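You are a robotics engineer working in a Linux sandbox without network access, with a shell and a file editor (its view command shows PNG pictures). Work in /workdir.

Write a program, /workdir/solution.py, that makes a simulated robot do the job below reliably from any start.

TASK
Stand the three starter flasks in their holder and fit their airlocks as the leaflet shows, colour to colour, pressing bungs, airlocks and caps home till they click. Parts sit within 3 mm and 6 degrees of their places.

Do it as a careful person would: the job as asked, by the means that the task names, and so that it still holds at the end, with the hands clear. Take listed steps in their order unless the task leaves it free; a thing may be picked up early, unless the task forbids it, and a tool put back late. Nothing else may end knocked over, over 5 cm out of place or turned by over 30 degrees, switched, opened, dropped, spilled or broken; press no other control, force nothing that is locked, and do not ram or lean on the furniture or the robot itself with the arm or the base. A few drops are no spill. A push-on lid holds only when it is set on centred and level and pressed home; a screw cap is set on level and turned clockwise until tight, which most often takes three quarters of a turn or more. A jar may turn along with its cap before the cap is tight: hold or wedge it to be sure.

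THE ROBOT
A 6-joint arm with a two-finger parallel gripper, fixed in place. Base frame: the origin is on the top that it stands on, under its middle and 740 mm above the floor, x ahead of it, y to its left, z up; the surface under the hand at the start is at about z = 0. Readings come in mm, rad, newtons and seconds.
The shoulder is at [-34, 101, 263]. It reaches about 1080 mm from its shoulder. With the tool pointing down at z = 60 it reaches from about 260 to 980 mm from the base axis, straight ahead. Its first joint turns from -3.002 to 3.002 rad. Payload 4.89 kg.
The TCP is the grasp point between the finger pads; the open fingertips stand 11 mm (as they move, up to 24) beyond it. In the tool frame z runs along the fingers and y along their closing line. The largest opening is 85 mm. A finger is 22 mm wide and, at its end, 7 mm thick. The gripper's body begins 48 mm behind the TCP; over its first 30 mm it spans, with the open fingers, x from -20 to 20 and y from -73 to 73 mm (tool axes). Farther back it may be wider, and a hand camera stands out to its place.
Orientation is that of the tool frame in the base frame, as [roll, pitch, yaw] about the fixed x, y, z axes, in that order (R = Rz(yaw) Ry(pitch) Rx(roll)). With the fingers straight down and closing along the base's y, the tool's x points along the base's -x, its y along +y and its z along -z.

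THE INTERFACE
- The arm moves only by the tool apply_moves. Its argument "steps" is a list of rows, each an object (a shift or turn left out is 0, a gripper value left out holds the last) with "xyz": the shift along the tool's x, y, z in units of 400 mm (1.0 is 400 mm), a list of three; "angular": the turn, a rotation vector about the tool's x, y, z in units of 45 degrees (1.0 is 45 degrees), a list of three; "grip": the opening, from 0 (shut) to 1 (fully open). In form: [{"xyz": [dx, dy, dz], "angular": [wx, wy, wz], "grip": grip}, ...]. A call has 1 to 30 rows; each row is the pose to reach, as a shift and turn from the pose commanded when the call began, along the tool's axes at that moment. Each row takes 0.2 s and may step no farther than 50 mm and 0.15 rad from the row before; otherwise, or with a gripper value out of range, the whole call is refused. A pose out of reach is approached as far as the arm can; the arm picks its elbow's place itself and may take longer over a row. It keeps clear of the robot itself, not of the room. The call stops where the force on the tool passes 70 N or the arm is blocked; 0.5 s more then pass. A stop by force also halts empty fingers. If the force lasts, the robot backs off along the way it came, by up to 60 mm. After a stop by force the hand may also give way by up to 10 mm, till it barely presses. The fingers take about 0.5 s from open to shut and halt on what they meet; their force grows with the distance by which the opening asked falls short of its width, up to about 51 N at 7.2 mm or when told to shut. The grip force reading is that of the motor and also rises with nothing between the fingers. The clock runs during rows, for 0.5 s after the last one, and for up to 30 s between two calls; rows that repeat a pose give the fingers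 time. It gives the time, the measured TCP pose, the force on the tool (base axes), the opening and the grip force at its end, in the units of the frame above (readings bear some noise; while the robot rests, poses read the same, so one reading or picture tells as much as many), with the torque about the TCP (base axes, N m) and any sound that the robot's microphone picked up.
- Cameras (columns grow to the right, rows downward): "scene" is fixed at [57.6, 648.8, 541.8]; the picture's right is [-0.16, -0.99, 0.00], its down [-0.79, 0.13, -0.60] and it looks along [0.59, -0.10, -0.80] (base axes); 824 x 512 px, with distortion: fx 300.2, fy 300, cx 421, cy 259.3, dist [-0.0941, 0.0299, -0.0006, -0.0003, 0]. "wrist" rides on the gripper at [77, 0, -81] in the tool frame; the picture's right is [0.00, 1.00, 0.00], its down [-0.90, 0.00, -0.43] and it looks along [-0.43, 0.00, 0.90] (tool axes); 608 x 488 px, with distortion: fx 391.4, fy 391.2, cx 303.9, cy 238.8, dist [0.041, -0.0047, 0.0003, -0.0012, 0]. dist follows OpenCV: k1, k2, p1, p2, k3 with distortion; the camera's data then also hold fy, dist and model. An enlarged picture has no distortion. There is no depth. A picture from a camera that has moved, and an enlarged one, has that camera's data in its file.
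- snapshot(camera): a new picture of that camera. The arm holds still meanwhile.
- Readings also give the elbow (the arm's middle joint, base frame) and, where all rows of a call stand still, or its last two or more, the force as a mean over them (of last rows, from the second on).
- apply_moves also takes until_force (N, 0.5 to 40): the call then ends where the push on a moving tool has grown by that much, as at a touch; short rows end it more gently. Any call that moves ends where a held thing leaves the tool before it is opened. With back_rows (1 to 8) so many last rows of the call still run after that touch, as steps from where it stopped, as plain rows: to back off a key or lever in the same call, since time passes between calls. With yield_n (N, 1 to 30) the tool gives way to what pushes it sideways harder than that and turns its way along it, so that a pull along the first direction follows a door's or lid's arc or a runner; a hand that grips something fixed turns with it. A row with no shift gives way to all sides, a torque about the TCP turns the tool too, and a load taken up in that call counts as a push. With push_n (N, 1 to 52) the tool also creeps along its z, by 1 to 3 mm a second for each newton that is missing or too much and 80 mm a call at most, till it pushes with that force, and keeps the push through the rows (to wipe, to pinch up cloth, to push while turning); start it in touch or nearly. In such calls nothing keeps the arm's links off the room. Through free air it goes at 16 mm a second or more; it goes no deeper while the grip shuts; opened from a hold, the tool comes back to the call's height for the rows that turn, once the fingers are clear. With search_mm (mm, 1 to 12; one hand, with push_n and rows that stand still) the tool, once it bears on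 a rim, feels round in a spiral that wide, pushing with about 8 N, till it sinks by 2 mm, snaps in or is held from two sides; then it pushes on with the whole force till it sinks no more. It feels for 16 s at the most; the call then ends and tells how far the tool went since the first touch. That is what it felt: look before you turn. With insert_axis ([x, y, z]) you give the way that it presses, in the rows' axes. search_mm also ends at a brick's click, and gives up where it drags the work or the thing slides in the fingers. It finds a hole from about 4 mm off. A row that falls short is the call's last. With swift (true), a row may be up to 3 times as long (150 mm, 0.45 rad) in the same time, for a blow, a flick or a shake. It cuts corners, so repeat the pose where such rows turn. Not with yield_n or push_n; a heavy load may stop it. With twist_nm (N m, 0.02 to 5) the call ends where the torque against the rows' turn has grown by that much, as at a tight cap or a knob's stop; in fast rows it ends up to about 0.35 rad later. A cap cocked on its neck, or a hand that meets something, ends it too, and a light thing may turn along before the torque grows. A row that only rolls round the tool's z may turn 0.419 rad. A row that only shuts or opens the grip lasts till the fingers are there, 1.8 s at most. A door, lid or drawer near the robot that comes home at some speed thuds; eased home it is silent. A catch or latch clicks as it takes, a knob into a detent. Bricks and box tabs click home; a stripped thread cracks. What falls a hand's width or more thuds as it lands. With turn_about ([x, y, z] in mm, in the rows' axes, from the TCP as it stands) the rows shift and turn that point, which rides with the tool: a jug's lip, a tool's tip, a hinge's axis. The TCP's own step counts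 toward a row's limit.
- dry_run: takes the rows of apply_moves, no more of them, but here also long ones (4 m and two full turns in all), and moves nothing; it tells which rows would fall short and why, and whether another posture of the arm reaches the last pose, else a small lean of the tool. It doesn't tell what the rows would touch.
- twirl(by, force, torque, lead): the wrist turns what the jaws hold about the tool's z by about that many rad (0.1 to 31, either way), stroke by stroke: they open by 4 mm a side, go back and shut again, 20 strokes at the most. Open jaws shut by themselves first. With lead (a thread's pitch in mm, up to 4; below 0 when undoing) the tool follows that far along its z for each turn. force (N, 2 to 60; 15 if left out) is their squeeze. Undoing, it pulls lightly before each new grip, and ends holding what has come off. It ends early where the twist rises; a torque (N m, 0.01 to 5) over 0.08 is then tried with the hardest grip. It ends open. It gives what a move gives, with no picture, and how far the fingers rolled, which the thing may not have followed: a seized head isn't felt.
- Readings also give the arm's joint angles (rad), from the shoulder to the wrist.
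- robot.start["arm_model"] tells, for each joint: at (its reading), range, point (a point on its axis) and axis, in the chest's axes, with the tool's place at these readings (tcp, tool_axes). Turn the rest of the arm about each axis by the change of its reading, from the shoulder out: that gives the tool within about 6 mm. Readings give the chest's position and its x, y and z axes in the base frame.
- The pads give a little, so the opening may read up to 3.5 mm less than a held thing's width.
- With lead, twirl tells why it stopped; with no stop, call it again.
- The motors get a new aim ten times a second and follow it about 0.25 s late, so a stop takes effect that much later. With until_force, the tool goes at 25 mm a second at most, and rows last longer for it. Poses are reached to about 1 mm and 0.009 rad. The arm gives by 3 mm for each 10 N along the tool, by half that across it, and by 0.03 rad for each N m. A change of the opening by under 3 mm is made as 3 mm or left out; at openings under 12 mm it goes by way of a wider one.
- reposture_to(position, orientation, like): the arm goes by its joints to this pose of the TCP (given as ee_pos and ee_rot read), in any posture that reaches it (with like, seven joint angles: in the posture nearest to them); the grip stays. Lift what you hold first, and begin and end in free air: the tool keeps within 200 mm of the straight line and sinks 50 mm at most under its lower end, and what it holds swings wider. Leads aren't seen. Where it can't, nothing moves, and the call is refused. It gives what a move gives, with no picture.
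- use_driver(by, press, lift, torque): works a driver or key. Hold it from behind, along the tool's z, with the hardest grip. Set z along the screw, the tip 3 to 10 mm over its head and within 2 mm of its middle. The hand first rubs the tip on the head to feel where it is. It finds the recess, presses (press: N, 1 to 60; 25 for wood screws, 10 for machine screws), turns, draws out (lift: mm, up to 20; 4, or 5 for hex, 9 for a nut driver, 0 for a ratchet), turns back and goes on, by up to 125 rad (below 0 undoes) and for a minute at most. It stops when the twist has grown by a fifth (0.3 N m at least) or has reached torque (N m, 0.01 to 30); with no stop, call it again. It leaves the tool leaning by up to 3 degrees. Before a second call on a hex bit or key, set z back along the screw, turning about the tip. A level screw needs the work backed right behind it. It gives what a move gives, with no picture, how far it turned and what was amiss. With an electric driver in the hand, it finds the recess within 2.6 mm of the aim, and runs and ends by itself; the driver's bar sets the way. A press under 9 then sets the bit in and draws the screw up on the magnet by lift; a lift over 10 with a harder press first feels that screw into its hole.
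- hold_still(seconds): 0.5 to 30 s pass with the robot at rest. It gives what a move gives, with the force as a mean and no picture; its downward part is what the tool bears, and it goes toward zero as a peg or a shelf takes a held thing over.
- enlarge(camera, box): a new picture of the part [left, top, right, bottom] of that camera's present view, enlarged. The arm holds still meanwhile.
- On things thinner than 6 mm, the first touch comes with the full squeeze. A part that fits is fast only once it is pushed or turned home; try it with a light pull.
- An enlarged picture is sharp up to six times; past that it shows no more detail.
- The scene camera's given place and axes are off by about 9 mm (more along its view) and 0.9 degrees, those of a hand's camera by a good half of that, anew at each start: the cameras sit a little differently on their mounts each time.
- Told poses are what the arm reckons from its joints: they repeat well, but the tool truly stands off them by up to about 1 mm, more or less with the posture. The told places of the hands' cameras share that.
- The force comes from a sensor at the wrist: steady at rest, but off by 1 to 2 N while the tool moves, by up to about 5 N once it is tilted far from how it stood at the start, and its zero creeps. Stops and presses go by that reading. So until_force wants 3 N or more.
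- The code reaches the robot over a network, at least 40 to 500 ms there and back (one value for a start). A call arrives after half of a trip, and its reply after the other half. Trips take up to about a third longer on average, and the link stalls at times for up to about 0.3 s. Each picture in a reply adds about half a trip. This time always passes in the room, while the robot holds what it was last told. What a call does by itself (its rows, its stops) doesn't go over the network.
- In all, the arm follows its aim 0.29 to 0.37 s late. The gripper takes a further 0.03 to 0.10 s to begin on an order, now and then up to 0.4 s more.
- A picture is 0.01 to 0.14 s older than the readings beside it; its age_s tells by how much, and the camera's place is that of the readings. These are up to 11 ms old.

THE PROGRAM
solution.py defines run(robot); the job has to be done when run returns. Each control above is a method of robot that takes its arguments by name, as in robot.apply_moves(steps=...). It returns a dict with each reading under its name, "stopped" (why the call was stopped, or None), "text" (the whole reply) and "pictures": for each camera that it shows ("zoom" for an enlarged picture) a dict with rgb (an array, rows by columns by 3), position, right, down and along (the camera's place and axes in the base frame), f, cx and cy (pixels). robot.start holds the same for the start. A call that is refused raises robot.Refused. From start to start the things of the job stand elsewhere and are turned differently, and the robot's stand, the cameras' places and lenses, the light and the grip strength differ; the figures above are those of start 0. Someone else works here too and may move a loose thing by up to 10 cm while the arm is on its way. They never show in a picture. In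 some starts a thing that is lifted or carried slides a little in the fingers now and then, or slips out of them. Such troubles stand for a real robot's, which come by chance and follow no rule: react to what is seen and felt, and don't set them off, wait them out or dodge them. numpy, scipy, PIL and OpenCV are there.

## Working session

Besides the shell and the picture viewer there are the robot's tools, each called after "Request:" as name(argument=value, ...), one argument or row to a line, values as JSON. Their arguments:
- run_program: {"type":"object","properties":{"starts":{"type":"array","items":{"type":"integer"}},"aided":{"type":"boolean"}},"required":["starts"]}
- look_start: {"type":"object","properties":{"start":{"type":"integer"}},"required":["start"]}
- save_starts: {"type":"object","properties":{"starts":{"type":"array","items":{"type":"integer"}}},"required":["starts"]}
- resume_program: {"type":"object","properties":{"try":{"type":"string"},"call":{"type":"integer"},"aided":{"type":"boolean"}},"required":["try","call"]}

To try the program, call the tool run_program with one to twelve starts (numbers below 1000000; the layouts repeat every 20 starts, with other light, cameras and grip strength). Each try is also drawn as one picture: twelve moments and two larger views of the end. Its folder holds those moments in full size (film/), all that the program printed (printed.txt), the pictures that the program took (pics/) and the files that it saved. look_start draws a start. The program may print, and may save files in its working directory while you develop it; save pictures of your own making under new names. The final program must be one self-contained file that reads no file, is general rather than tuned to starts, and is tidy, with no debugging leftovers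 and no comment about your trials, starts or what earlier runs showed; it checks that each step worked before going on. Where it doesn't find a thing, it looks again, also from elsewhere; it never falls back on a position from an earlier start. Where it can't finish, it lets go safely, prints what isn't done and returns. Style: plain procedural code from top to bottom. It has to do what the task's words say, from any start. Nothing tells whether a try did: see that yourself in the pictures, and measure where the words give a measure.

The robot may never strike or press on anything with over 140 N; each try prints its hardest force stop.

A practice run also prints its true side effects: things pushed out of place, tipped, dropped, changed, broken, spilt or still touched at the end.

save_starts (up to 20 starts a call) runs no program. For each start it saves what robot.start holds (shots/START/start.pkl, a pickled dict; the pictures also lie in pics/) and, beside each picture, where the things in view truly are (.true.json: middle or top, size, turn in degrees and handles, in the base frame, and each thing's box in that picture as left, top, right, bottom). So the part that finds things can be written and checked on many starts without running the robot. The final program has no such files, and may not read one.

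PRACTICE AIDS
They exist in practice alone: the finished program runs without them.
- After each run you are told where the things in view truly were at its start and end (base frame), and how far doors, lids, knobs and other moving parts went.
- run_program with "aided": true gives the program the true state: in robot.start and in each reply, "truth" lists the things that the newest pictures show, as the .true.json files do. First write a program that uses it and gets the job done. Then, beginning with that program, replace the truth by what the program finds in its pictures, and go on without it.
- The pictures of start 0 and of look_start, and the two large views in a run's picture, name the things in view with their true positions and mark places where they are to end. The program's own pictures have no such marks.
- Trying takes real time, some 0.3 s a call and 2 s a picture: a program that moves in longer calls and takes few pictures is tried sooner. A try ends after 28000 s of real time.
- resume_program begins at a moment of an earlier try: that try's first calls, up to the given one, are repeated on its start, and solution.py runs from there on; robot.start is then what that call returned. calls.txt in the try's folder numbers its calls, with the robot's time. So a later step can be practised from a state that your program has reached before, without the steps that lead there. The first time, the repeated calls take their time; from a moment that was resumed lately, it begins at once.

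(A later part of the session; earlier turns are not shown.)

```bash
cd /workdir; cat dev/p5_job.py
```

```text
# ---------------------------------------------------------------- looking about

# Places on the bench, in the holder's axes, whose views together cover it.
BENCH_VIEWS = ((-240, -130), (30, -140), (300, -130), (300, 210), (30, 130), (-240, 210))
SEEN = 0.3  # the least likeness of a part that is where it is thought to be


def view(target, distance, earlier=()):
    """A list with a picture of a place, taken from another side than the earlier ones; empty if there is no way."""
    sides = [unit(camera(pic)[0] - target) for pic in earlier]
    for nearness in (1, 0.8):
        try:
            travel(*viewpoint(target, nearness * distance, sides))
        except Trouble:
            continue
        return [take_picture()]
    return []


def view_bench(earlier=()):
    places = [to_world(S.holder, (x, y, 0)) for x, y in BENCH_VIEWS]
    pics = []
    while places:
        nearest = int(np.argmin([np.linalg.norm(place - S.p) for place in places]))
        pics += view(places.pop(nearest), 480, earlier)
    return pics


def locate_holder():
    """Find the holder from afar, with either camera and from ever higher up, and then from close by."""
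    for attempt in range(6):
        name = ("scene", "wrist")[attempt % 2]
        slide(np.r_[S.p[:2], max(S.p[2], 360 + 20 * attempt)], step=ROW_MM)
        far = classify(prepare(S.robot.snapshot(camera=name)["pictures"][name], name == "wrist"), S.cast)
        fit, S.holder = find_holder([far])
        if fit > 0.1:
            adjust([far], [on_table(S.holder)], (4, 3, 2))
            close = view(S.holder["o"], 480)
            fit, S.holder = find_holder(close or [far], cell=5.0)
            if fit > 0.25:
                adjust(close or [far], [on_table(S.holder, 20)], (14, 8, 4) if close else (4, 3, 2))
                return close
    raise Trouble("the holder was not found")


def survey():
    """Find the holder, the parts and the fixtures, and how the camera sits on the hand."""
    close = locate_holder()
    S.doubt = 15.0
    wide = view_bench()
    for _ in range(2):
        close += view(S.holder["o"], 340, close)
    pics = wide + close
    if len(pics) < 2:
        raise Trouble("the arm could not look over the bench")
    table = top_view(pics, [chroma(pic) for pic in pics], to_world(S.holder, grid_of((-380, -300), (400, 180), 0, 10.0)))
    S.cast = np.median(table.reshape(-1, 2), 0) - TABLE_CHROMA
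    for pic in pics:
        classify(pic, S.cast)
    adjust(pics, [on_table(S.holder)], (14, 10, 6, 3, 2), calibrate=True)
    S.mount_slack = 2.0
    find_fixtures(pics)
    S.parts = [dict(new_thing(kind, colour, S.holder["o"], np.eye(3)), state="lost", failures=0)
               for kind in ("flask", "bung", "cap", "airlock", "bell") for colour in COLOURS]
    found = [part for part in S.parts if find_part(pics, part)]
    adjust(pics, [on_table(S.holder)] + [at_rest(part) for part in found], (4, 3, 2), calibrate=True)
    if len(found) < len(S.parts):
        pics += view_bench(wide)
        for part in S.parts:
            if part["state"] == "lost":
                find_part(pics, part)
    S.keep_out, S.doubt = BENCH_GEAR, 0.0


def search(part, fallen=True):
    """Look for a part round the place where it was, on its seat if it was over that, and then all over the bench."""
    last, part["state"] = middle_of(part), "lost"
    pics = []
    for distance in (400, 340, 440):
        pics += view(last * (1, 1, 0), distance, pics)
        if len(pics) > 1 and find_part(pics, part, last, fallen):
            return
    if np.linalg.norm(to_local(seat_of(part), last)[:2]) < 50 and find_on_seat(part):
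        return
    if not find_part(view_bench(pics) + pics, part, None, True):
        raise Trouble("it was not found")


def shows_bell(pics, seat):
    """Whether the bright top of a bell shows inside an airlock."""
    light = [[sample(pic["light"], project(pic, to_world(seat, circle(r, length_of(seat), 24)))[None]) for pic in pics]
             for r in (5, 15)]
    return np.median(light[0]) > 1.15 * np.median(light[1])


def find_on_seat(part):
    """See whether a part has dropped onto its own seat."""
    if part["kind"] == "flask" or part_named(STEPS[STEPS.index(part["kind"]) - 1], part["colour"])["state"] != "fitted":
        return False
    seat = seat_of(part)
    pics = view(on_axis(seat, length_of(seat)), 240)
    if part["kind"] == "bell":
        part.update(seat, state="fitted" if pics and shows_bell(pics, seat) else "lost")
    elif pics:
        pics += view(middle_of(seat), 240, pics)
        part.update(seat, o=on_axis(seat, ENTRY[part["kind"]] / 2), state="seated")
        adjust(pics, [freedom([part], part["o"], seat["R"], (1, 1, 6), (0.05, 0.05, 0))], (16, 8, 4, 2))
        if weigh(*likeness(pics, part)) < SEEN:
            part["state"] = "lost"
    return part["state"] != "lost"


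def look_again(part, sightings=1):
    """See in a new picture whether a loose part is still where it was seen, and else find it anew.

    The more often it was seen there, the less likeness it takes to believe that."""
    pics, before = [take_picture()], dict(part)

    def has_stayed():
        return all(np.linalg.norm(on_axis(part, h) - on_axis(before, h)) < 5 for h in (0, length_of(part)))

    adjust(pics, [at_rest(part)], (12, 6, 3, 2))
    if weigh(*likeness(pics, part)) < SEEN - 0.12 * sightings * has_stayed():
        part.update(before)
        if not find_part(pics, part, middle_of(part)):
            search(part, False)
            return False
    return has_stayed()


def measure_column(pics, colour, lean=0.003):
    parts = column(colour)
    adjust(pics, [freedom(parts, parts[0]["o"], np.eye(3), (0.7, 0.7, 0.2), (lean, lean, 0))], (8, 4, 2, 2))


def look_at_load(part, goal):
    """Measure in one picture how the held part sits in the fingers and where the things stand that it goes into.

    That it has slid down or swung between the fingers is believed only where this fits the picture clearly better."""
    pics, start, grip = [take_picture()], dict(part), on_axis(part, S.grasp["height"])
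    swung = 0.95 if S.grasp["tries"] > 1 else 0.77
    fits = []
    for drop, swing, belief in ((0, 0, 1), (5, 0, 0.92), (10, 0, 0.92), (2, 0.14, swung), (2, -0.14, swung)):
        pivot, twist, shift = grip - drop * UP, turn(swing * S.R[:, 1]), 3 if drop else 1.5
        part.update(o=pivot + twist @ (start["o"] - grip), R=twist @ start["R"])
        group = freedom([part], pivot, S.R, (shift, 0.5, shift), (0.005, 0.06 if swing else 0.005, 0.005))
        fits.append((belief * (adjust(pics, [group], (12, 6, 3, 2))[0] + 20), dict(part)))
    part.update(max(fits, key=lambda fit: fit[0])[1])
    S.grasp.update(o=(part["o"] - S.p) @ S.R, R=S.R.T @ part["R"])
    if goal["state"] == "fitted" and part["kind"] != "flask":
        measure_column(pics, part["colour"])


# ---------------------------------------------------------------- handling

GIVE = np.array([0.2, 0.2, 0.4])  # mm for each N, along the tool's axes
ENTRY = {"flask": 16.0, "bung": 20.0, "airlock": 28.0, "bell": 31.0, "cap": 9.0}  # how far a part goes into or over its seat
PLAY = {"bung": 2.0, "airlock": 1.1, "cap": 0.9}  # how far off its seat a part still finds its way
PRESS = 62.0  # the hardest push for a click


def fills_hand(grasp):
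    return max(grasp["width"] - 12, 4) < S.width < grasp["width"] + 5


def check_hold():
    if not fills_hand(S.grasp):
        raise Trouble("it slipped from the fingers")


def back_off():
    """Leave the close quarters that the hand has gone into."""
    way, S.way_out = S.way_out, None
    if way is not None:
        slide(S.aim_p + way, step=17)


def pick_up(part, goals):
    """Take a part in a grasp that suits one of the goals; gives that goal."""
    for sightings in range(1, 7):
        plan = plan_move(part, goals)
        if plan is None:
            raise Trouble("there is no room to take it")
        grasp, pick, goal = plan
        p, R = hand_pose(part, grasp, pick["spin"])
        S.opening = pick["opening"]
        travel(p + pick["away"], R)
        if look_again(part, sightings):
            break
    else:
        raise Trouble("it is not where it was seen")
    p, R = hand_pose(part, grasp, pick["spin"])
    steer(p + 0.5 * pick["away"], R, step=18)
    S.way_out = pick["away"]
    if not steer(p, R, until_force=8):
        raise Trouble("the fingers met something")
    set_opening(0)
    if not fills_hand(grasp):
        set_opening(pick["opening"])
        raise Trouble("the fingers did not take it")
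    S.grasp = dict(grasp, o=grasp["o"] + (p - S.p) @ S.R * (1, 0, 1), tries=0, stood=is_upright(part))
    S.held, S.way_out, part["state"] = part, HOVER * pick["out"], "held"
    back_off()
    check_hold()
    return goal


def bring(pose, *heights, **options):
    """Take the held part straight to one height over a pose after the other, with the least turn of the hand."""
    R = align(axis_of(S.held), axis_of(pose)) @ S.R
    out = axis_of(pose) if pose["state"] == "fitted" else UP
    poses = [(S.aim_p, S.aim_R)]
    for height in heights:
        p = pose["o"] + height * out - R @ S.grasp["o"]
        poses += straight(*poses[-1], p + S.aim_p - S.p, R @ S.R.T @ S.aim_R, 20)
    return send(poses[1:], **options)


def carry(part, goal):
    """Bring the held part over its goal, true to it by sight; gives the pose at which to let go, and the way off."""
    S.grasp["tries"] += 1
    for _ in range(4):
        pose = release_pose(S.grasp, seat_of(part) if goal["state"] == "fitted" else goal)
        place = plan_reach(part, pose, S.grasp)
        if place is None:
            raise Trouble("there is no room to put it down")
        p, R = hand_pose(pose, S.grasp, place["spin"])
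        travel(p + HOVER * place["out"], R)
        check_hold()
        before = part["o"]
        look_at_load(part, goal)
        if np.linalg.norm(part["o"] - before) < 5:
            break
    S.way_out = HOVER * place["out"]
    return release_pose(S.grasp, seat_of(part) if goal["state"] == "fitted" else goal), place


def height_over(pose):
    return (S.held["o"] - pose["o"]) @ axis_of(pose)


def press(axis, rest):
    """Press along an axis, harder step by step and with no force across it, till it clicks."""
    for force in np.linspace(0, PRESS, 9)[1:]:
        if S.clicked or not slide(S.aim_p + S.R @ (GIVE * ((S.force - rest - force * axis) @ S.R))):
            break


def feel_in(part, seat):
    """Lower the held part into its seat. Where it meets the rim, try the likeliest spot that is left."""
    entry, play = ENTRY[part["kind"]], PLAY[part["kind"]]
    grid = grid_of((-8, -4), (8.1, 4.1), 0, 1 / 3).reshape(-1, 3)
    chances = np.exp(-np.linalg.norm(grid / (1.5, 0.8, 1), axis=1))  # the fingers hold it truest along their closing line
    nearby = np.exp(-(np.linalg.norm(grid[:, None] - grid, axis=-1) / play) ** 4)
    spots = seat["o"] + grid[:, :2] @ [np.cross(S.R[:, 1], axis_of(seat)), S.R[:, 1]]
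    for _ in range(12):
        spot = dict(seat, o=spots[np.argmax(nearby @ chances)])
        bring(spot, height_over(seat) + 1.5, height_over(seat) + 1, -6, until_force=5)
        check_hold()
        if S.clicked or height_over(seat) < entry - 4:
            return
        if height_over(seat) > entry + 6:
            break
        chances *= 1 - 0.9 * nearby[np.linalg.norm(spots - part["o"], axis=1).argmin()]
    raise Trouble("it did not go in")


def settle(seat):
    """A flask has sixteen flats and sinks deepest at one turn for each: set it down at several turns to find that.

    Where it has to lean, its foot is swung to the pocket's wall on the low side as it goes down."""
    axis, pivot, p, R = axis_of(seat), S.held["o"], S.aim_p, S.aim_R
    swing = turn(0.35 * np.cross(axis, UP))

    def height_at(spin, deepest):
        twist = turn(spin * axis)
        turned, lifted = pivot + twist @ (p - pivot), S.aim_p + (p - S.aim_p) @ axis * axis
        send([(lifted, S.aim_R)] * 2 + straight(lifted, S.aim_R, turned, twist @ R, 20)
             + [(turned - depth * axis, twist @ R) for depth in (0, 7, 12)]
             + [(turned - depth * axis, swing @ twist @ R) for depth in (13, 15, 18, deepest, deepest)])
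        check_hold()
        return height_over(seat)

    spins, heights = np.array([-3, -1, 1, 3]) * np.pi / 64, []
    for spin in spins:
        heights.append(height_at(spin, 19))
        if axis[2] > 0.999 and len(heights) > 1 and max(heights[-2:]) < min(heights[-2:] + [1]) + 0.4:
            return  # twice it came down equally far: it stands on the pocket's floor
    if height_at(np.angle(-np.array(heights) @ np.exp(16j * spins)) / 16, 21) > min(heights) + 0.5:
        height_at(spins[np.argmin(heights)], 21)


def let_go(place):
    """Open the fingers and draw back."""
    S.held["state"] = "loose"
    S.held = S.grasp = None
    set_opening(place["opening"])
    S.way_out = place["away"]
    back_off()


def check_column(part):
    """See that a part stands where it belongs, on a flask that stands in its pocket."""
    kind, part["state"] = part["kind"], "fitted"
    pics, expected = [take_picture()], middle_of(part)
    measure_column(pics, part["colour"], {"flask": 0.008, "bung": 0.02}.get(kind, 0.003))
    if kind == "flask" and np.linalg.norm(middle_of(part) - expected) > min(3 + part["failures"], 6):
        part["state"] = "loose"
        raise Trouble("it does not stand well in its pocket")
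    if not (shows_bell(pics, part) if kind == "bell" else colour_shown(pics[0], part) > 0.2):
        part["state"] = "loose"
        raise Trouble("it is not to be seen in its place")


def fit(part):
    """Take a part to its seat, press it home and check it."""
    kind = part["kind"]
    if S.held is None:
        pick_up(part, [seat_of(part)])
    seat, place = carry(part, seat_of(part))
    bring(seat, ENTRY[kind] + 5)
    rest, S.clicked = S.force, False
    if kind == "bell":
        if bring(seat, ENTRY[kind] + 4, 1, until_force=4):
            bring(seat, 0, until_force=4)
    elif kind == "flask":
        if not bring(seat, ENTRY[kind] + 4, ENTRY[kind] - 5, until_force=8):
            raise Trouble("it did not go in")
        bring(seat, ENTRY[kind])
        settle(seat)
    else:
        feel_in(part, seat)
        press(axis_of(seat), rest)
    if kind != "bell":
        slide(S.p)  # ease off without dragging it aside
    check_hold()
    if kind == "bell" and height_over(seat) > 4:
        raise Trouble("it did not go in")
    let_go(place)
    part.update(seat_of(part), state="seated")
    if kind in ("flask", "bell") or S.clicked:
        check_column(part)


def press_down(part):
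    """Press a part that rests on its seat home with the fingertips."""
    seat = seat_of(part)
    pushes = grasps_for(part, [(HOLDS[part["kind"]][0][0], length_of(part), 0, (0, 12, 24, 36, 48), 0)])
    ways = [(push, way) for push in pushes if (way := plan_reach(part, seat, push))]
    if not ways:
        raise Trouble("there is no room to press it")
    push, way = min(ways, key=lambda pair: pair[0]["cost"] + pair[1]["cost"])
    p, R = hand_pose(seat, push, way["spin"])
    S.opening = 25.0
    travel(p + HOVER * axis_of(seat), R)
    rest, S.clicked, S.way_out = S.force, False, way["away"]
    steer(p - 5 * axis_of(seat), R, until_force=5)
    press(axis_of(seat), rest)
    slide(S.p + 6 * axis_of(seat))
    back_off()
    if not S.clicked:
        raise Trouble("it did not click")
    part.update(seat)
    check_column(part)


def move_aside(part):
    """Put a part down on a free spot of the table."""
    spots = free_spots(part)
    if S.held is None:
        spots = [pick_up(part, spots)]
    spot, place = carry(part, next((spot for spot in spots if plan_reach(part, spot, S.grasp)), spots[0]))
    bring(spot, 12)
    bring(spot, -6, until_force=4)
    check_hold()
    let_go(place)
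    part.update(spot)
    look_again(part)


def make_room(part):
    """Move a part aside if that is easy, and else the nearest loose one that can be taken."""
    part["failures"] += 1
    gaps = [(distance_to(part, to_world(other, skin(other))).min(), other) for other in S.parts
            if other["state"] == "loose" and other is not part]
    neighbours = [(other, np.inf) for gap, other in sorted(gaps, key=lambda pair: pair[0]) if gap < 70]
    for other, most in [(part, 140)] + neighbours + [(part, np.inf)]:
        if plan_move(other, free_spots(other), most) is not None:
            return move_aside(other)
    raise Trouble("there is no room to take it")


def recover(part):
    """After a step has failed, get the hand clear; a part that it doesn't hold has to be looked for anew."""
    if S.held is not None and not fills_hand(S.grasp):
        part, S.held, S.grasp = S.held, None, None
        S.way_out = 40 * UP
    back_off()
    if S.held is None and part["state"] not in ("seated", "fitted"):
        part["state"] = "lost"


# ---------------------------------------------------------------- the job

TRIES = 10
FAULTS = (Trouble, ValueError, cv2.error)  # a measurement can also fail for want of anything to measure


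def begin(robot):
    S.robot, S.held, S.grasp, S.way_out, S.clicked, S.opening = robot, None, None, None, False, 85.0
    S.fixtures, S.parts, S.faces = [], [], {}
    S.keep_out, S.doubt = BENCH_GEAR + UNSEEN, 35.0  # the doubt about where the wall is
    S.mount, S.mount_slack, S.cast = np.zeros(6), 7.0, np.zeros(2)
    S.random = np.random.default_rng(0)
    note(robot.start)
    S.aim_p, S.aim_R = S.p, S.R
    wrist = robot.start["pictures"]["wrist"]
    S.camera_place = (np.array(wrist["position"]) - S.p) @ S.R
    S.camera_axes = turn(turn_vector(np.array([wrist["right"], wrist["down"], wrist["along"]]) @ S.R))


def given_up(part):
    """Whether this part, or one that goes under it, has failed too often."""
    return any(other["colour"] == part["colour"] and other["state"] != "fitted" and other["failures"] >= TRIES
               and STEPS.index(other["kind"]) <= STEPS.index(part["kind"]) for other in S.parts)


def next_part():
    """The part to fit next: of the first step that isn't done, the one whose seat is farthest off."""
    for kind in STEPS:
        waiting = [part for part in S.parts if part["kind"] == kind and part["state"] != "fitted" and not given_up(part)]
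        if waiting:
            return max(waiting, key=lambda part: (part["state"] in ("held", "seated"), np.linalg.norm(seat_of(part)["o"][:2])))
    return None


def work():
    """Fit one part after the other, and deal with whatever comes between."""
    for _ in range(100):
        part = next_part()
        if part is None and S.held is None or S.held is not None and S.held["failures"] > TRIES + 2:
            return
        lost = [other for other in S.parts if other["state"] == "lost" and not given_up(other)]
        blocking = [other for other in S.parts if other["state"] == "loose" and other["failures"] < TRIES
                    and is_in_the_way(other)]
        if S.held is not None:
            again = S.held is part and not blocking and S.grasp["tries"] < 3 and S.grasp["firm"]
            part, action = S.held, fit if again else move_aside
        elif lost:
            part, action = lost[0], search
        elif part["state"] == "seated":
            action = press_down
        elif blocking:
            part, action = blocking[0], make_room
        else:
            plan = plan_move(part, [seat_of(part)], np.inf if part["failures"] else 200)
            action = make_room if plan is None or part["failures"] % 5 == 4 else fit
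        try:
            action(part)
        except FAULTS as trouble:
            print(f"{name_of(part)}: {trouble}")
            part["failures"] += 1
            recover(part)


def finish():
    """Set down whatever is still held, take the hand clear and look the work over."""
    if S.held is not None:
        slide(S.aim_p - (S.held["o"][2] + 40) * UP, until_force=4)
        let_go({"opening": 70, "away": -STAND_OFF * S.R[:, 2]})
    pics = view(on_axis(S.holder, 150), 430)
    if not pics:
        slide(S.aim_p + 100 * UP)
    for colour in COLOURS:
        if pics and column(colour):
            measure_column(pics, colour)
            top = max(column(colour), key=lambda part: part["o"][2])
            if colour_shown(pics[0], top) < 0.2:
                top["state"] = "lost"


def run(robot):
    begin(robot)
    try:
        survey()
        work()
    except FAULTS as trouble:
        print(f"Stopped: {trouble}.")
    if S.parts:
        finish()
    left = [f"{colour} {kind}" for kind in STEPS for colour in COLOURS
            if not S.parts or part_named(kind, colour)["state"] != "fitted"]
    print("Not done: " + ", ".join(left) if left else "All three flasks stand in the holder with their airlocks fitted.")
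```

```bash
cd /workdir; cat tmp/t60.py; python tmp/t60.py 061 051 2>&1 | grep -i -E "yellow|mean|sd" | head -60; cat dev/dev.py
```

```text
exec(open('/workdir/tmp/lib.py').read())
import glob,re
rows=[];ims=[]
for run in sorted(sum([glob.glob(f'runs/{a}_*') for a in sys.argv[1:]],[])):
    run=run[5:]
    L=open(f'runs/{run}/full.txt').read().split('\n')
    ps=sorted(int(f[-8:-4]) for f in glob.glob(f'runs/{run}/log/p*.pkl'))
    Tend=pickle.load(open(f'runs/{run}/log/p{ps[-1]:04d}.pkl','rb'))[2]
    for i,l in enumerate(L):
        m=re.match(r'== fit bell (\w+)',l)
        if not m: continue
        col=m.group(1); j=i+1
        while j<len(L) and not L[j].startswith(('  done','==')): j+=1
        if j>=len(L) or not L[j].startswith('  done'): continue
        blk=L[i:j]
        load=[int(re.match(r'  load (\d+)',x).group(1)) for x in blk if x.startswith('  load')][-1]
        sends=[(int(x.split()[0]),np.array(re.search(r' p \[(.*?)\]',x).group(1).split(),float),x) for x in blk if re.match(r'    \d+ t',x)]
        rel=[s for s in sends if ' h [' in s[2]][-1]; opened=sends[-2]
        pic,T=load_pic(run,load); bell=S.held; R=S.R.copy(); p0=S.p.copy(); lean=np.degrees(np.arctan2(-S.grasp['R'][0,2],-S.grasp['R'][2,2]))
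        tb=true_of(bell,T); 
        pre=np.array(tb['centre'])+rel[1]-p0
        pic,T2=load_pic(run,sends[-1][0]+1); air=part_named('airlock',col); ta=true_of(air,T2)
        tb2=true_of(part_named('bell',col),T2); te=true_of(part_named('bell',col),Tend)
        seat=np.array(ta['centre'])+8*axis_of(air)
        y=unit(R[:,1]*(1,1,0)); F=np.array([np.cross(y,-UP),y])
        a,b=F@(pre-seat),F@(np.array(tb2['centre'])-seat)
        ae=true_of(air,Tend); c=F@(np.array(te['centre'])-ae['centre']-8*axis_of(air))
        rows.append((*a,*b,*c,col=='yellow'))
        print(run,col[0],f'lean {lean:4.0f} pre',a.round(1),'z',round(pre[2]-seat[2]),'post',b.round(1),'tilt',tb2['tilt'],'end',c.round(1),f'|{np.linalg.norm(c):.1f}|','handmove',(F@(opened[1]-rel[1])).round(1),'down',(F@axis_of(air)*57).round(1) if col=='yellow' else '')
        ims.append(crop(rgb_im(pic,3),pic,on_axis(air,85),50,3))
r=np.array(rows)
for k in (0,1):
    s=r[r[:,-1]==k]; print(k,len(s),'mean',s.mean(0),'sd',s.std(0),'post-pre sd',(s[:,2:4]-s[:,:2]).std(0))
mont(ims[:24],6)
0 46 mean [-0.46  0.01 -0.19  0.17 -0.29  0.17  0.  ] sd [0.67 0.58 0.81 0.9  0.86 0.89 0.  ] post-pre sd [0.8 0.8]
1 24 mean [-0.53 -0.04 -0.77  0.39 -0.59  0.5   1.  ] sd [0.6  0.56 1.29 0.73 1.41 0.79 0.  ] post-pre sd [1.45 0.76]


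# ================================================================ development hooks (not part of the final program)
import pickle, time, os, copy
np.set_printoptions(precision=1, suppress=True, linewidth=200)
D = types.SimpleNamespace(calls=0, truth=[], n=0, verbose=VERBOSE)
NAMES = {'flask': 'taped flask', 'bung': 'bung', 'airlock': 'banded airlock', 'bell': 'white airlock bell', 'cap': 'dust cap'}

class Proxy:
    def __init__(self, robot): self.r = robot; self.start = robot.start; self.Refused = robot.Refused
    def __getattr__(self, name):
        def call(**kw):
            D.calls += 1
            reply = getattr(self.r, name)(**kw)
            if reply.get('truth') and name == 'snapshot': D.truth = reply['truth']
            if name == 'snapshot': D.raw = reply['pictures'].get('wrist')
            if 'leant' in reply.get('text', ''): say(0, '  LEANT', D.calls, [l for l in reply['text'].split('\n') if 'leant' in l])
            return reply
        return call

def state():
    return copy.deepcopy({k: v for k, v in vars(S).items() if k not in ('robot', 'reply', 'faces')})

def true_of(part):
    c = [t for t in D.truth if NAMES[part['kind']] in t['name'] and (part['kind'] == 'bell' or part['colour'] in t['name'])]
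    return min(c, key=lambda t: np.linalg.norm(t['centre'] - middle_of(part))) if c else None

def err(part):
    t = true_of(part)
    a = axis_of(part)
    return f"[{name_of(part)} est {middle_of(part)} tilt {np.degrees(np.arccos(min(1, a[2]))):.1f}" + (f" err {middle_of(part) - t['centre']} true tilt {t['tilt']} z {t['foot_top_z']}]" if t else "]")

def wrap(name, before=None, after=None):
    old = globals()[name]
    def new(*a, **k):
        if before: before(*a, **k)
        out = old(*a, **k)
        if after: after(out, *a, **k)
        return out
    globals()[name] = new

def say(level, *a):
    text = ' '.join(str(x) for x in a)
    if level <= D.verbose: print(text)
    with open('full.txt', 'a') as f: f.write(text + '\n')

def on_picture(pic):
    D.n += 1
    os.makedirs('log', exist_ok=True)
    pickle.dump((D.raw, state(), D.truth), open(f'log/p{D.calls:04d}.pkl', 'wb'))

def checkpoint(tag):
    def f(part, *a):
        os.makedirs('log', exist_ok=True)
        pickle.dump(state(), open(f'log/c{D.calls:04d}.pkl', 'wb'))
        say(1, f"== {tag} {name_of(part)} {part['colour']} call {D.calls} t {S.reply['time']} cpu {time.process_time():.0f}")
    return f

def on_send(ok, poses, **k):
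    extra = f" h {S.held['o']}" if S.held is not None else ''
    say(3, f"    {D.calls} t{S.reply['time']} n{len(poses)} {k or ''} p {S.p} off {S.p - S.aim_p} F {S.force} T {np.array(S.reply['torque']).round(2).tolist()} w {S.width}{extra} {S.reply.get('heard') or ''} {(S.reply['stopped'] or '')[:60]}")

def on_plan(plan, part, goals, *a):
    if plan is None: say(2, '  plan: none for', name_of(part)); return
    g, pick, goal = plan
    say(2, f"  plan {name_of(part)}: lean {np.degrees(np.arctan2(-g['R'][0, 2], -g['R'][2, 2])):.0f} lowest {g['lowest']} cost {g['cost']:.0f}+{pick['cost']:.0f} open {pick['opening']} away {pick['away']}")

wrap('take_picture', after=on_picture)
wrap('fit', before=checkpoint('fit'), after=lambda out, part: say(1, '  done', 'clicked' if S.clicked else 'NO CLICK', err(part)))
wrap('move_aside', before=checkpoint('aside'), after=lambda out, part: say(1, '  done', err(part)))
wrap('send', after=on_send)
wrap('plan_move', after=on_plan)
wrap('look_again', after=lambda out, part, *a: say(2, f'  look {D.calls}: moved {0 if out else 99}', err(part)))
wrap('look_at_load', before=lambda part, goal: setattr(D, 'g', dict(S.grasp)),
     after=lambda out, part, goal: say(2, f'  load {D.calls}: shift', on_axis(S.grasp, S.grasp['height']) - on_axis(D.g, D.g['height']), 'turn', np.degrees(turn_vector(S.grasp['R'] @ D.g['R'].T)), err(part), *[err(c) for c in column(part['colour'])[-1:]]))
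wrap('survey', after=lambda out: say(1, 'survey', S.holder['o'], S.mount[:3], np.degrees(S.mount[3:]), [f['kind'] for f in S.fixtures], 'lost', [name_of(p) for p in S.parts if p['state'] == 'lost']))
wrap('search', before=lambda part, *a: say(1, '  SEARCH', name_of(part), D.calls))

wrap('recover', before=lambda part: say(1, '  RECOVER', name_of(part), D.calls, S.p, S.width))
wrap('press_down', before=checkpoint('press'))
_run = run
def run(robot):
    robot = Proxy(robot)
    if RESUME:
        D.calls = int(RESUME[-8:-4])
        S.robot, S.faces = robot, {}
        st = pickle.load(open(RESUME, 'rb'))
        vars(S).update(st[1] if isinstance(st, tuple) else st)
        p, R = S.p, S.R
        S.reply = dict(robot.start)
        (experiment if "experiment" in globals() else lambda: (work(), finish()))()
    else:
        _run(robot)

def on_finish(out):
    for t in D.truth:
        if 'flask' in t['name']:
            c = t['name'].split()[0]
            say(0, 'END', c, 'tilt', t['tilt'], t['foot_top_z'], 'centre in holder', to_local(S.holder, np.array(t['centre'])) - (pocket_x(c), 0, 0), 'est', to_local(S.holder, middle_of(part_named('flask', c))) - (pocket_x(c), 0, 0))
    say(0, 'cpu', round(time.process_time()))
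wrap('finish', after=on_finish)

def on_settle(out, seat):
    say(1, '  settled', D.calls, 'height', round(height_over(seat), 2))
wrap('settle', after=on_settle)
```

```bash
cd /workdir; cat dev/p2_motion.py; cat tmp/ed.py; cat tmp/lib.py
```

```text
# ---------------------------------------------------------------- moving

ROW_MM, ROW_RAD = 47.0, 0.14
JOINT_LEVER = np.array([800.0, 700.0, 520.0, 330.0, 330.0, 260.0])
TRAVEL_MARGIN = 18.0


def set_pose(p, R):
    S.p, S.R = p, R
    if S.held is not None:
        S.held["o"], S.held["R"] = p + R @ S.grasp["o"], R @ S.grasp["R"]


def note(reply):
    """Keep a reply's readings."""
    S.reply = reply
    set_pose(np.array(reply["ee_pos"], float), Rotation.from_euler("xyz", reply["ee_rot"]).as_matrix())
    S.force = np.array(reply["wrist_force"], float)
    S.width = reply["grip_width"]
    S.clicked = S.clicked or any(sound in str(reply.get("heard")) for sound in ("snap", "click"))


def send(poses, **options):
    """Take the tool through the poses; False if it was stopped or fell short."""
    for first in range(0, len(poses), 30):
        batch = poses[first:first + 30]
        rows = [{"xyz": (S.aim_R.T @ (p - S.aim_p) / 400).tolist(),
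                 "angular": (turn_vector(S.aim_R.T @ R) / (np.pi / 4)).tolist(),
                 "grip": S.opening / 85} for p, R in batch]
        try:
            note(S.robot.apply_moves(steps=rows, **options))
        except S.robot.Refused as refusal:
            raise Trouble(f"a move was refused ({refusal})")
        S.aim_p, S.aim_R = batch[-1]
        if S.reply["stopped"] or "out of reach" in S.reply["text"]:
            S.aim_p, S.aim_R = S.p, S.R
            return False
    return True


def straight(p0, R0, p1, R1, step):
    """Poses along a straight line, without its first."""
    twist = turn_vector(R1 @ R0.T)
    count = int(max(1, np.ceil(np.linalg.norm(p1 - p0) / step), np.ceil(np.linalg.norm(twist) / ROW_RAD)))
    return [(p0 + s * (p1 - p0), turn(s * twist) @ R0) for s in np.arange(1, count + 1) / count]


def slide(p, R=None, step=25.0, **options):
    """Take the tool's aim straight to a pose."""
    return send(straight(S.aim_p, S.aim_R, p, S.aim_R if R is None else R, step), **options)


def steer(p, R, **options):
    """Take the tool itself straight to a pose, allowing for how far it now stands off its aim."""
    return slide(p + S.aim_p - S.p, R @ S.R.T @ S.aim_R, **options)


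def set_opening(opening):
    S.opening = float(np.clip(opening, 0, 85))
    send([(S.aim_p, S.aim_R)])


def carries_flask():
    return S.held is not None and S.held["kind"] == "flask" and S.grasp["stood"]


def travel_slack(q):
    """For rows of joint angles, by how much the needs of free travel are exceeded: to keep clear of things, to pass
    over the loose ones wherever they may have been moved, to keep a held flask upright and the elbow off the wall."""
    fingers, rest = clearance(q, max(S.width, S.opening), S.grasp)
    _, p, R = arm_axes(q)
    points = hand_balls(S.width)[:, :3] if S.held is None else to_world(S.grasp, skin(S.grasp))
    flasks_about = S.held is None and any(part["kind"] == "flask" and part["state"] != "fitted" for part in S.parts)
    height = p[:, 2] + (R[:, 2] @ points.T).min(1) - (145 if flasks_about else 50)
    upright = 0 * height
    if carries_flask():
        upright = 200 * (0.2 - angle_between(R @ axis_of(S.grasp), UP))
    return np.stack([np.minimum(fingers, rest + 4) - TRAVEL_MARGIN, height, upright, elbow_room(q)], 1)


def way_stations(ends, spread, count):
    """Postures to travel by: above and inside both ends and upright along the wall, or else scattered between them."""
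    if count:
        share = S.random.uniform(-0.1, 1.1, (count, 1))
        q = ends[0] + share * (ends[1] - ends[0]) + spread * S.random.normal(size=(count, 6))
        _, p, R = arm_axes(np.clip(q, JOINT_LOW, JOINT_HIGH))
        p[:, 2] = S.random.uniform(min(arm_axes(ends)[1][:, 2]), 480, count)
        if carries_flask():
            R = np.array([align(r @ axis_of(S.grasp), UP) @ r for r in R])
    else:
        _, p, R = arm_axes(ends)
        moves = [(up, inward) for up in (0, 35, 80, 140, 220) for inward in (0, 110, 240) if up or inward]
        p = np.vstack([p + up * UP - inward * unit((p - SHOULDER) * (1, 1, 0)) for up, inward in moves])
        upright = ends + ends[:, 1:2] * (0, -1, 1, 0, 0, 0)
        upright[:, 0] = yaw_of(S.holder)
        _, along_wall, axes = arm_axes(upright)
        p, R = np.vstack([p, along_wall]), np.vstack([R] * len(moves) + [axes])
    q = joints_for(p, R)
    q = q[in_range(q)]
    return q[np.all(travel_slack(q) >= np.minimum(travel_slack(ends).min(0), 0), 1)] if len(q) else q


def find_route(start, goal):
    """Postures that lead clear of everything from start to goal, or None."""
    nodes = ends = np.array([start, goal])
    at_ends = travel_slack(ends) - (1, 3, 3, 1)
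    checked = {}

    def is_free(a, b):
        q = np.linspace(nodes[a], nodes[b], int(np.linalg.norm((nodes[a] - nodes[b]) * JOINT_LEVER) / 20) + 3)
        from_ends = np.linalg.norm((q[:, None] - ends) * JOINT_LEVER, axis=-1)
        needed = (at_ends + from_ends[..., None] * (0.08, 0.3, 0.1, 0.01)).min(1)
        return np.all(travel_slack(q) >= np.minimum(needed, 0))

    for spread, count in ((0, 0), (0.25, 60), (0.5, 120), (0.9, 200)):
        nodes = np.vstack([nodes, way_stations(ends, spread, count)])
        cost = np.linalg.norm((nodes[:, None] - nodes) * JOINT_LEVER, axis=-1) + 60
        for (a, b), free in checked.items():
            if not free:
                cost[a, b] = cost[b, a] = 0
        for _ in range(150):
            before = dijkstra(cost, indices=0, return_predecessors=True)[1]
            if before[1] < 0:
                break
            path = [1]
            while path[0] != 0:
                path.insert(0, before[path[0]])
            for a, b in zip(path, path[1:]):
                if (a, b) not in checked:
                    checked[a, b] = is_free(a, b)
                if not checked[a, b]:
                    cost[a, b] = cost[b, a] = 0
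                    break
            else:
                return nodes[path]
    return None


def travel(p, R):
    """Take the tool to a pose in free air, round whatever is in the way."""
    route = find_route(joints_for(S.aim_p, S.aim_R), joints_for(p, R))
    if route is None:
        raise Trouble("no free way for the arm")
    poses = []
    for a, b in zip(route, route[1:]):
        _, points, axes = arm_axes(np.linspace(a, b, 41))
        shifts = np.linalg.norm(np.diff(points, axis=0), axis=1) / ROW_MM
        turns = np.linalg.norm(turn_vector(axes[1:] @ axes[:-1].transpose(0, 2, 1)), axis=1) / ROW_RAD
        effort = np.r_[0, np.cumsum(np.maximum(shifts, turns) + 1e-6)]
        shares = np.interp(np.linspace(0, effort[-1], int(effort[-1] * 1.02) + 2)[1:], effort, np.linspace(0, 1, 41))
        _, points, axes = arm_axes(a + shares[:, None] * (b - a))
        poses += list(zip(points, axes)) + [(points[-1], axes[-1])]
    if not send(poses[:-1]):
        raise Trouble(f"the arm was stopped on its way ({S.reply['stopped'] or 'out of reach'})")
    if np.linalg.norm(S.p - S.aim_p) > 5 or np.linalg.norm(turn_vector(S.R @ S.aim_R.T)) > 0.03:
        S.aim_p, S.aim_R = S.p, S.R


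def viewpoint(target, distance, away_from=()):
    """A tool pose that shows the target to the hand's camera, from steeply above and not from the given directions."""
    tilts, bearings, rolls = np.meshgrid(np.radians([4, 14, 24, 34, 44, 54]), np.arange(12) * np.pi / 6,
                                         np.arange(12) * np.pi / 6)
    tilts, bearings, rolls = tilts.ravel(), bearings.ravel(), rolls.ravel()
    outward = np.stack([np.sin(tilts) * np.cos(bearings), np.sin(tilts) * np.sin(bearings), np.cos(tilts)], 1)
    right = unit(np.cross(outward, np.stack([np.cos(rolls), np.sin(rolls), 0 * rolls], 1)))
    R = np.stack([right, np.cross(-outward, right), -outward], -1) @ turn([-0.1, 0, 0]) @ S.camera_axes
    p = target + distance * outward - R @ S.camera_place
    q = joints_for(p, R)
    cost = np.linalg.norm((q - joints_for(S.aim_p, S.aim_R)) * JOINT_LEVER, axis=1) + 900 * tilts
    for direction in away_from:
        cost += 3000 * np.maximum(0.55 - angle_between(outward, direction), 0)
    possible = in_range(q) & (elbow_room(q) > 8)
    order = [i for i in np.argsort(cost) if possible[i]]
    for i in order[:300]:
        sight = target + np.arange(70, distance, 15)[:, None] * outward[i]
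        blocked = any(distance_to(thing, sight).min() < 12 < distance_to(thing, target)
                      for thing in known_things() if thing is not S.held)
        if not blocked and np.all(travel_slack(q[i:i + 1]) >= (8, 0, 0, 0)):
            return p[i], R[i]
    raise Trouble("no place to look from")
class Ed:
    def __init__(s,f): s.f='/workdir/dev/'+f+'.py'; s.s=open(s.f).read()
    def rep(s,a,b):
        assert s.s.count(a)==1,(s.s.count(a),a)
        s.s=s.s.replace(a,b); open(s.f,'w').write(s.s)
    def between(s,a,b,new):
        i=s.s.index(a); j=s.s.index(b,i) if b else len(s.s)
        s.s=s.s[:i]+new+s.s[j:]; open(s.f,'w').write(s.s)
import sys,time,pickle,os
os.chdir('/workdir')
for f in ('p1_geometry','p2_motion','p3_vision','p4_plan','p5_job'): exec(compile(open(f'dev/{f}.py').read(),f'dev/{f}.py','exec'))
np.set_printoptions(precision=2,suppress=True,linewidth=200)
def reset():
    S.camera_place=np.array([76.9,-.05,-80.2]); S.camera_axes=np.array([[0,1,0],[-.9027,0,-.4303],[-.4303,0,.9027]])
    S.doubt=0; S.held=S.grasp=None; S.clicked=False; S.opening=85.
    S.fixtures, S.parts, S.faces, S.keep_out = [], [], {}, BENCH_GEAR + UNSEEN
    S.mount, S.mount_slack, S.cast = np.zeros(6), 7.0, np.zeros(2)
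    S.random = np.random.default_rng(0)
PAL=np.array([(0,0,255),(0,255,255),(255,80,0),(255,255,255),(0,120,0),(200,0,200),(0,255,0)],np.uint8)
def overlay(pic,things=None,k=1):
    numbers,faces,looks=draw(pic,known_things() if things is None else things)
    L=cv2.resize(looks[numbers].astype(np.uint8),None,fx=k,fy=k,interpolation=0)
    im=cv2.resize(np.clip(pic['rgb'][:,:,::-1],0,255).astype(np.uint8),None,fx=k,fy=k,interpolation=cv2.INTER_CUBIC)
    e=(cv2.morphologyEx(L,cv2.MORPH_GRADIENT,np.ones((2,2)))>0)
    im[e]=(0,255,0)
    return im
def maps_im(pic):
    return np.clip(pic['maps'][...,:4]@PAL[:4].astype(np.float32)+0.25*pic['rgb'][:,:,::-1],0,255).astype(np.uint8)
def mont(ims,n,path='tmp/a.png',size=None):
    ims=[cv2.resize(i,size) if size else i for i in ims]
    while len(ims)%n: ims.append(np.zeros_like(ims[0]))
    cv2.imwrite(path,np.vstack([np.hstack(ims[i:i+n]) for i in range(0,len(ims),n)]))
S.doubt=0
NAMES={'flask':'taped flask','bung':'bung','airlock':'banded airlock','bell':'bell','cap':'dust cap'}
def true_of(part,T):
    c=[t for t in T if NAMES[part['kind']] in t['name'] and (part['kind']=='bell' or part['colour'] in t['name'])]
    return min(c,key=lambda t:np.linalg.norm(t['centre']-middle_of(part))) if c else None
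def from_truth(T):
    out={}
    for t in T:
        for k,n in NAMES.items():
            if n in t['name'] and (k!='bell' or 'white' in t['name']):
                c=t['name'].split()[0]; c='red' if c=='white' else c
                if k=='airlock':
                    if t['tilt']!=90 or t['centre'][2]!=17: continue
                    a=level(np.radians(t['yaw']-90))
                else:
                    if t['tilt']>0: continue
                    a=UP
                p=new_thing(k,c,np.array(t['centre'])-a*OUTLINE[k][0][-1]/2,align(UP,a)); p['flat']=True
                out[(t['name'],tuple(t['centre']))]=p
    return list(out.values())
def load_run(run):
    reset(); L=pickle.load(open(f'runs/{run}/log.pkl','rb')); pics=[]; T=[]
    for tag,raw,S.p,S.R,S.width,tr in L:
        pics.append(prepare(raw,tag!='scene')); T+=tr or []
    fit,S.holder=find_holder(pics[:1]); pics=pics[2:]
    grid=to_world(S.holder,grid_of((-380,-300),(400,180),0,10.))
    S.cast=np.median(top_view(pics,[chroma(p) for p in pics],grid).reshape(-1,2),0)-TABLE_CHROMA
    for p in pics: classify(p,S.cast)
    o=S.holder['o']
    fit,S.holder=find_holder(pics,o[:2]-260,o[:2]+260,4.)
    adjust(pics,[on_table(S.holder)],(14,10,6,3,2),True); S.mount_slack=2
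    return pics,T
def load_pic(run,call):
    raw,st,T=pickle.load(open(f'runs/{run}/log/p{call:04d}.pkl','rb'))
    S.faces={}; vars(S).update(st)
    return classify(prepare(raw,True),S.cast),T
def crop(im,pic,P,half,k):
    c=(project(pic,P)*k).astype(int); h=int(half*k)
    im=cv2.copyMakeBorder(im,h,h,h,h,cv2.BORDER_CONSTANT)
    c=np.clip(c,0,np.array(im.shape[1::-1])-2*h)
    return im[c[1]:c[1]+2*h,c[0]:c[0]+2*h]
def rgb_im(pic,k=1): return cv2.resize(np.clip(pic['rgb'][:,:,::-1],0,255).astype(np.uint8),None,fx=k,fy=k,interpolation=cv2.INTER_CUBIC)
def fine_overlay(pic,things,k=4,reach=None):
    im=rgb_im(pic,k)
    for thing,look,outline,pts in outlines(pic,things):
        cv2.polylines(im,[np.round(((outline+0.5)*k-0.5)*16).astype(np.int32)],True,(0,255,0) if look<BARE else (0,140,0),1,cv2.LINE_AA,4)
    if reach:
        pts,n,off=find_edges(pic,draw(pic,known_things()),things,reach)
        for p in project(pic,pts)+n*off[:,None]: cv2.circle(im,tuple(np.round(((p+0.5)*k-0.5)*16).astype(int).tolist()),24,(255,0,255),-1,cv2.LINE_AA,4)
    return im
def load_zoom(run,call):
    raw,st,T=pickle.load(open(f'runs/{run}/log/z{call:04d}.pkl','rb'))
    S.faces={}; vars(S).update(st)
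    return raw,T
```

```bash
cd /workdir; python tmp/t60.py 061 051 2>&1 | grep " y lean"
```

```text
051_start40 y lean   -0 pre [-1. -0.] z 28 post [-0.7  0. ] tilt 4 end [-0.   0.7] |0.7| handmove [0. 0.] down [-0.   4.8]
051_start41 y lean   -0 pre [-0.3  0.4] z 28 post [0.4 0.6] tilt 5 end [1.4 0.8] |1.6| handmove [ 0.2 -0.3] down [ 3.9 -2.5]
051_start43 y lean   -0 pre [-0.5  0. ] z 29 post [0.5 0.5] tilt 4 end [0.5 0.5] |0.7| handmove [0. 0.] down [ 3.5 -2.9]
051_start44 y lean   -0 pre [-0.1 -0.1] z 29 post [-2.5 -0.2] tilt 5 end [-1.6  0.1] |1.6| handmove [0. 0.] down [-4.6  1.5]
051_start45 y lean   -0 pre [-0.4 -0. ] z 27 post [-0.5 -0.1] tilt 4 end [-0.5 -0.1] |0.5| handmove [0. 0.] down [-2.5  3.8]
051_start46 y lean   -0 pre [ 0.  -0.5] z 28 post [0.1 0.8] tilt 5 end [0.1 0.8] |0.8| handmove [0. 0.] down [0.5 4.5]
051_start48 y lean   -0 pre [-1.2 -0.6] z 27 post [-0.9  1.3] tilt 4 end [-0.9  1.3] |1.6| handmove [-0.1 -0.1] down [-0.9  4.6]
051_start50 y lean   -0 pre [-0.3 -0.1] z 30 post [-0.5  0.6] tilt 4 end [-0.5  0.6] |0.8| handmove [0. 0.] down [-3.   3.3]
051_start53 y lean   -0 pre [0.1 0.3] z 28 post [-0.6  0.3] tilt 5 end [-1.6  0. ] |1.6| handmove [0. 0.] down [ 4.3 -2.2]
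051_start55 y lean   24 pre [-0.1 -0.6] z 29 post [-3.6  0.3] tilt 4 end [-3.6  0.3] |3.7| handmove [-0.1  0.1] down [-4.3 -0.7]
051_start58 y lean   -0 pre [-0.5 -0.4] z 29 post [ 0.7 -0.1] tilt 5 end [1.5 0.4] |1.6| handmove [0. 0.] down [ 4.8 -0.9]
051_start59 y lean   -0 pre [-1.4 -0.9] z 29 post [-0.5 -0.7] tilt 4 end [ 0.5 -0.6] |0.8| handmove [0.1 0. ] down [ 3.8 -2.1]
061_start60 y lean   -0 pre [-2.1 -0.2] z 28 post [-1.5  0.6] tilt 4 end [-1.5  0.6] |1.6| handmove [0. 0.] down [-0.5  4.7]
061_start62 y lean   -0 pre [-1.1 -0.4] z 29 post [-0.7 -0. ] tilt 4 end [-0.7 -0. ] |0.7| handmove [0. 0.] down [-0.5  4.4]
061_start63 y lean   -0 pre [-0.4 -0.2] z 27 post [-0.7 -0.3] tilt 5 end [-1.1  1.9] |2.2| handmove [0. 0.] down [-2.2  4.2]
061_start64 y lean   24 pre [-0.3 -0.2] z 28 post [ 2.1 -0.3] tilt 4 end [ 2.8 -1.1] |3.0| handmove [ 0.1 -0.1] down [ 4.7 -0.6]
061_start66 y lean   -0 pre [-0.6  0.4] z 28 post [-1.9  1.7] tilt 4 end [-1.9  1.7] |2.6| handmove [0. 0.] down [-1.6  4.4]
061_start67 y lean   12 pre [-0.4  0.1] z 29 post [ 0.4 -0.6] tilt 5 end [-0.6 -0.4] |0.8| handmove [0. 0.] down [-3.5 -2.9]
061_start69 y lean   -0 pre [ 0.  -0.5] z 29 post [-1.6 -0. ] tilt 4 end [-0.7  0.4] |0.8| handmove [ 0.  -0.1] down [-4.5  1.2]
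061_start71 y lean   12 pre [-0.7  0.4] z 28 post [-1.5  0.7] tilt 4 end [-0.8  0. ] |0.8| handmove [0. 0.] down [-4.5 -0.2]
061_start72 y lean   -0 pre [-1.6  1.7] z 29 post [-1.5  0.4] tilt 4 end [-1.5  0.4] |1.6| handmove [-0.3  0.1] down [-1.5  4.2]
061_start74 y lean   -0 pre [-0.7 -0.3] z 29 post [-0.6  2.1] tilt 4 end [-0.6  2.1] |2.2| handmove [0. 0.] down [-1.2  4.6]
061_start76 y lean   12 pre [ 0.2 -0.5] z 29 post [ 0.6 -0.1] tilt 4 end [ 0.6 -0.1] |0.6| handmove [0. 0.] down [-4.5  0.5]
061_start77 y lean   12 pre [0.6 1.1] z 30 post [-3.4  1.8] tilt 5 end [-3.4  1.8] |3.9| handmove [0. 0.] down [-4.5  0.7]
```

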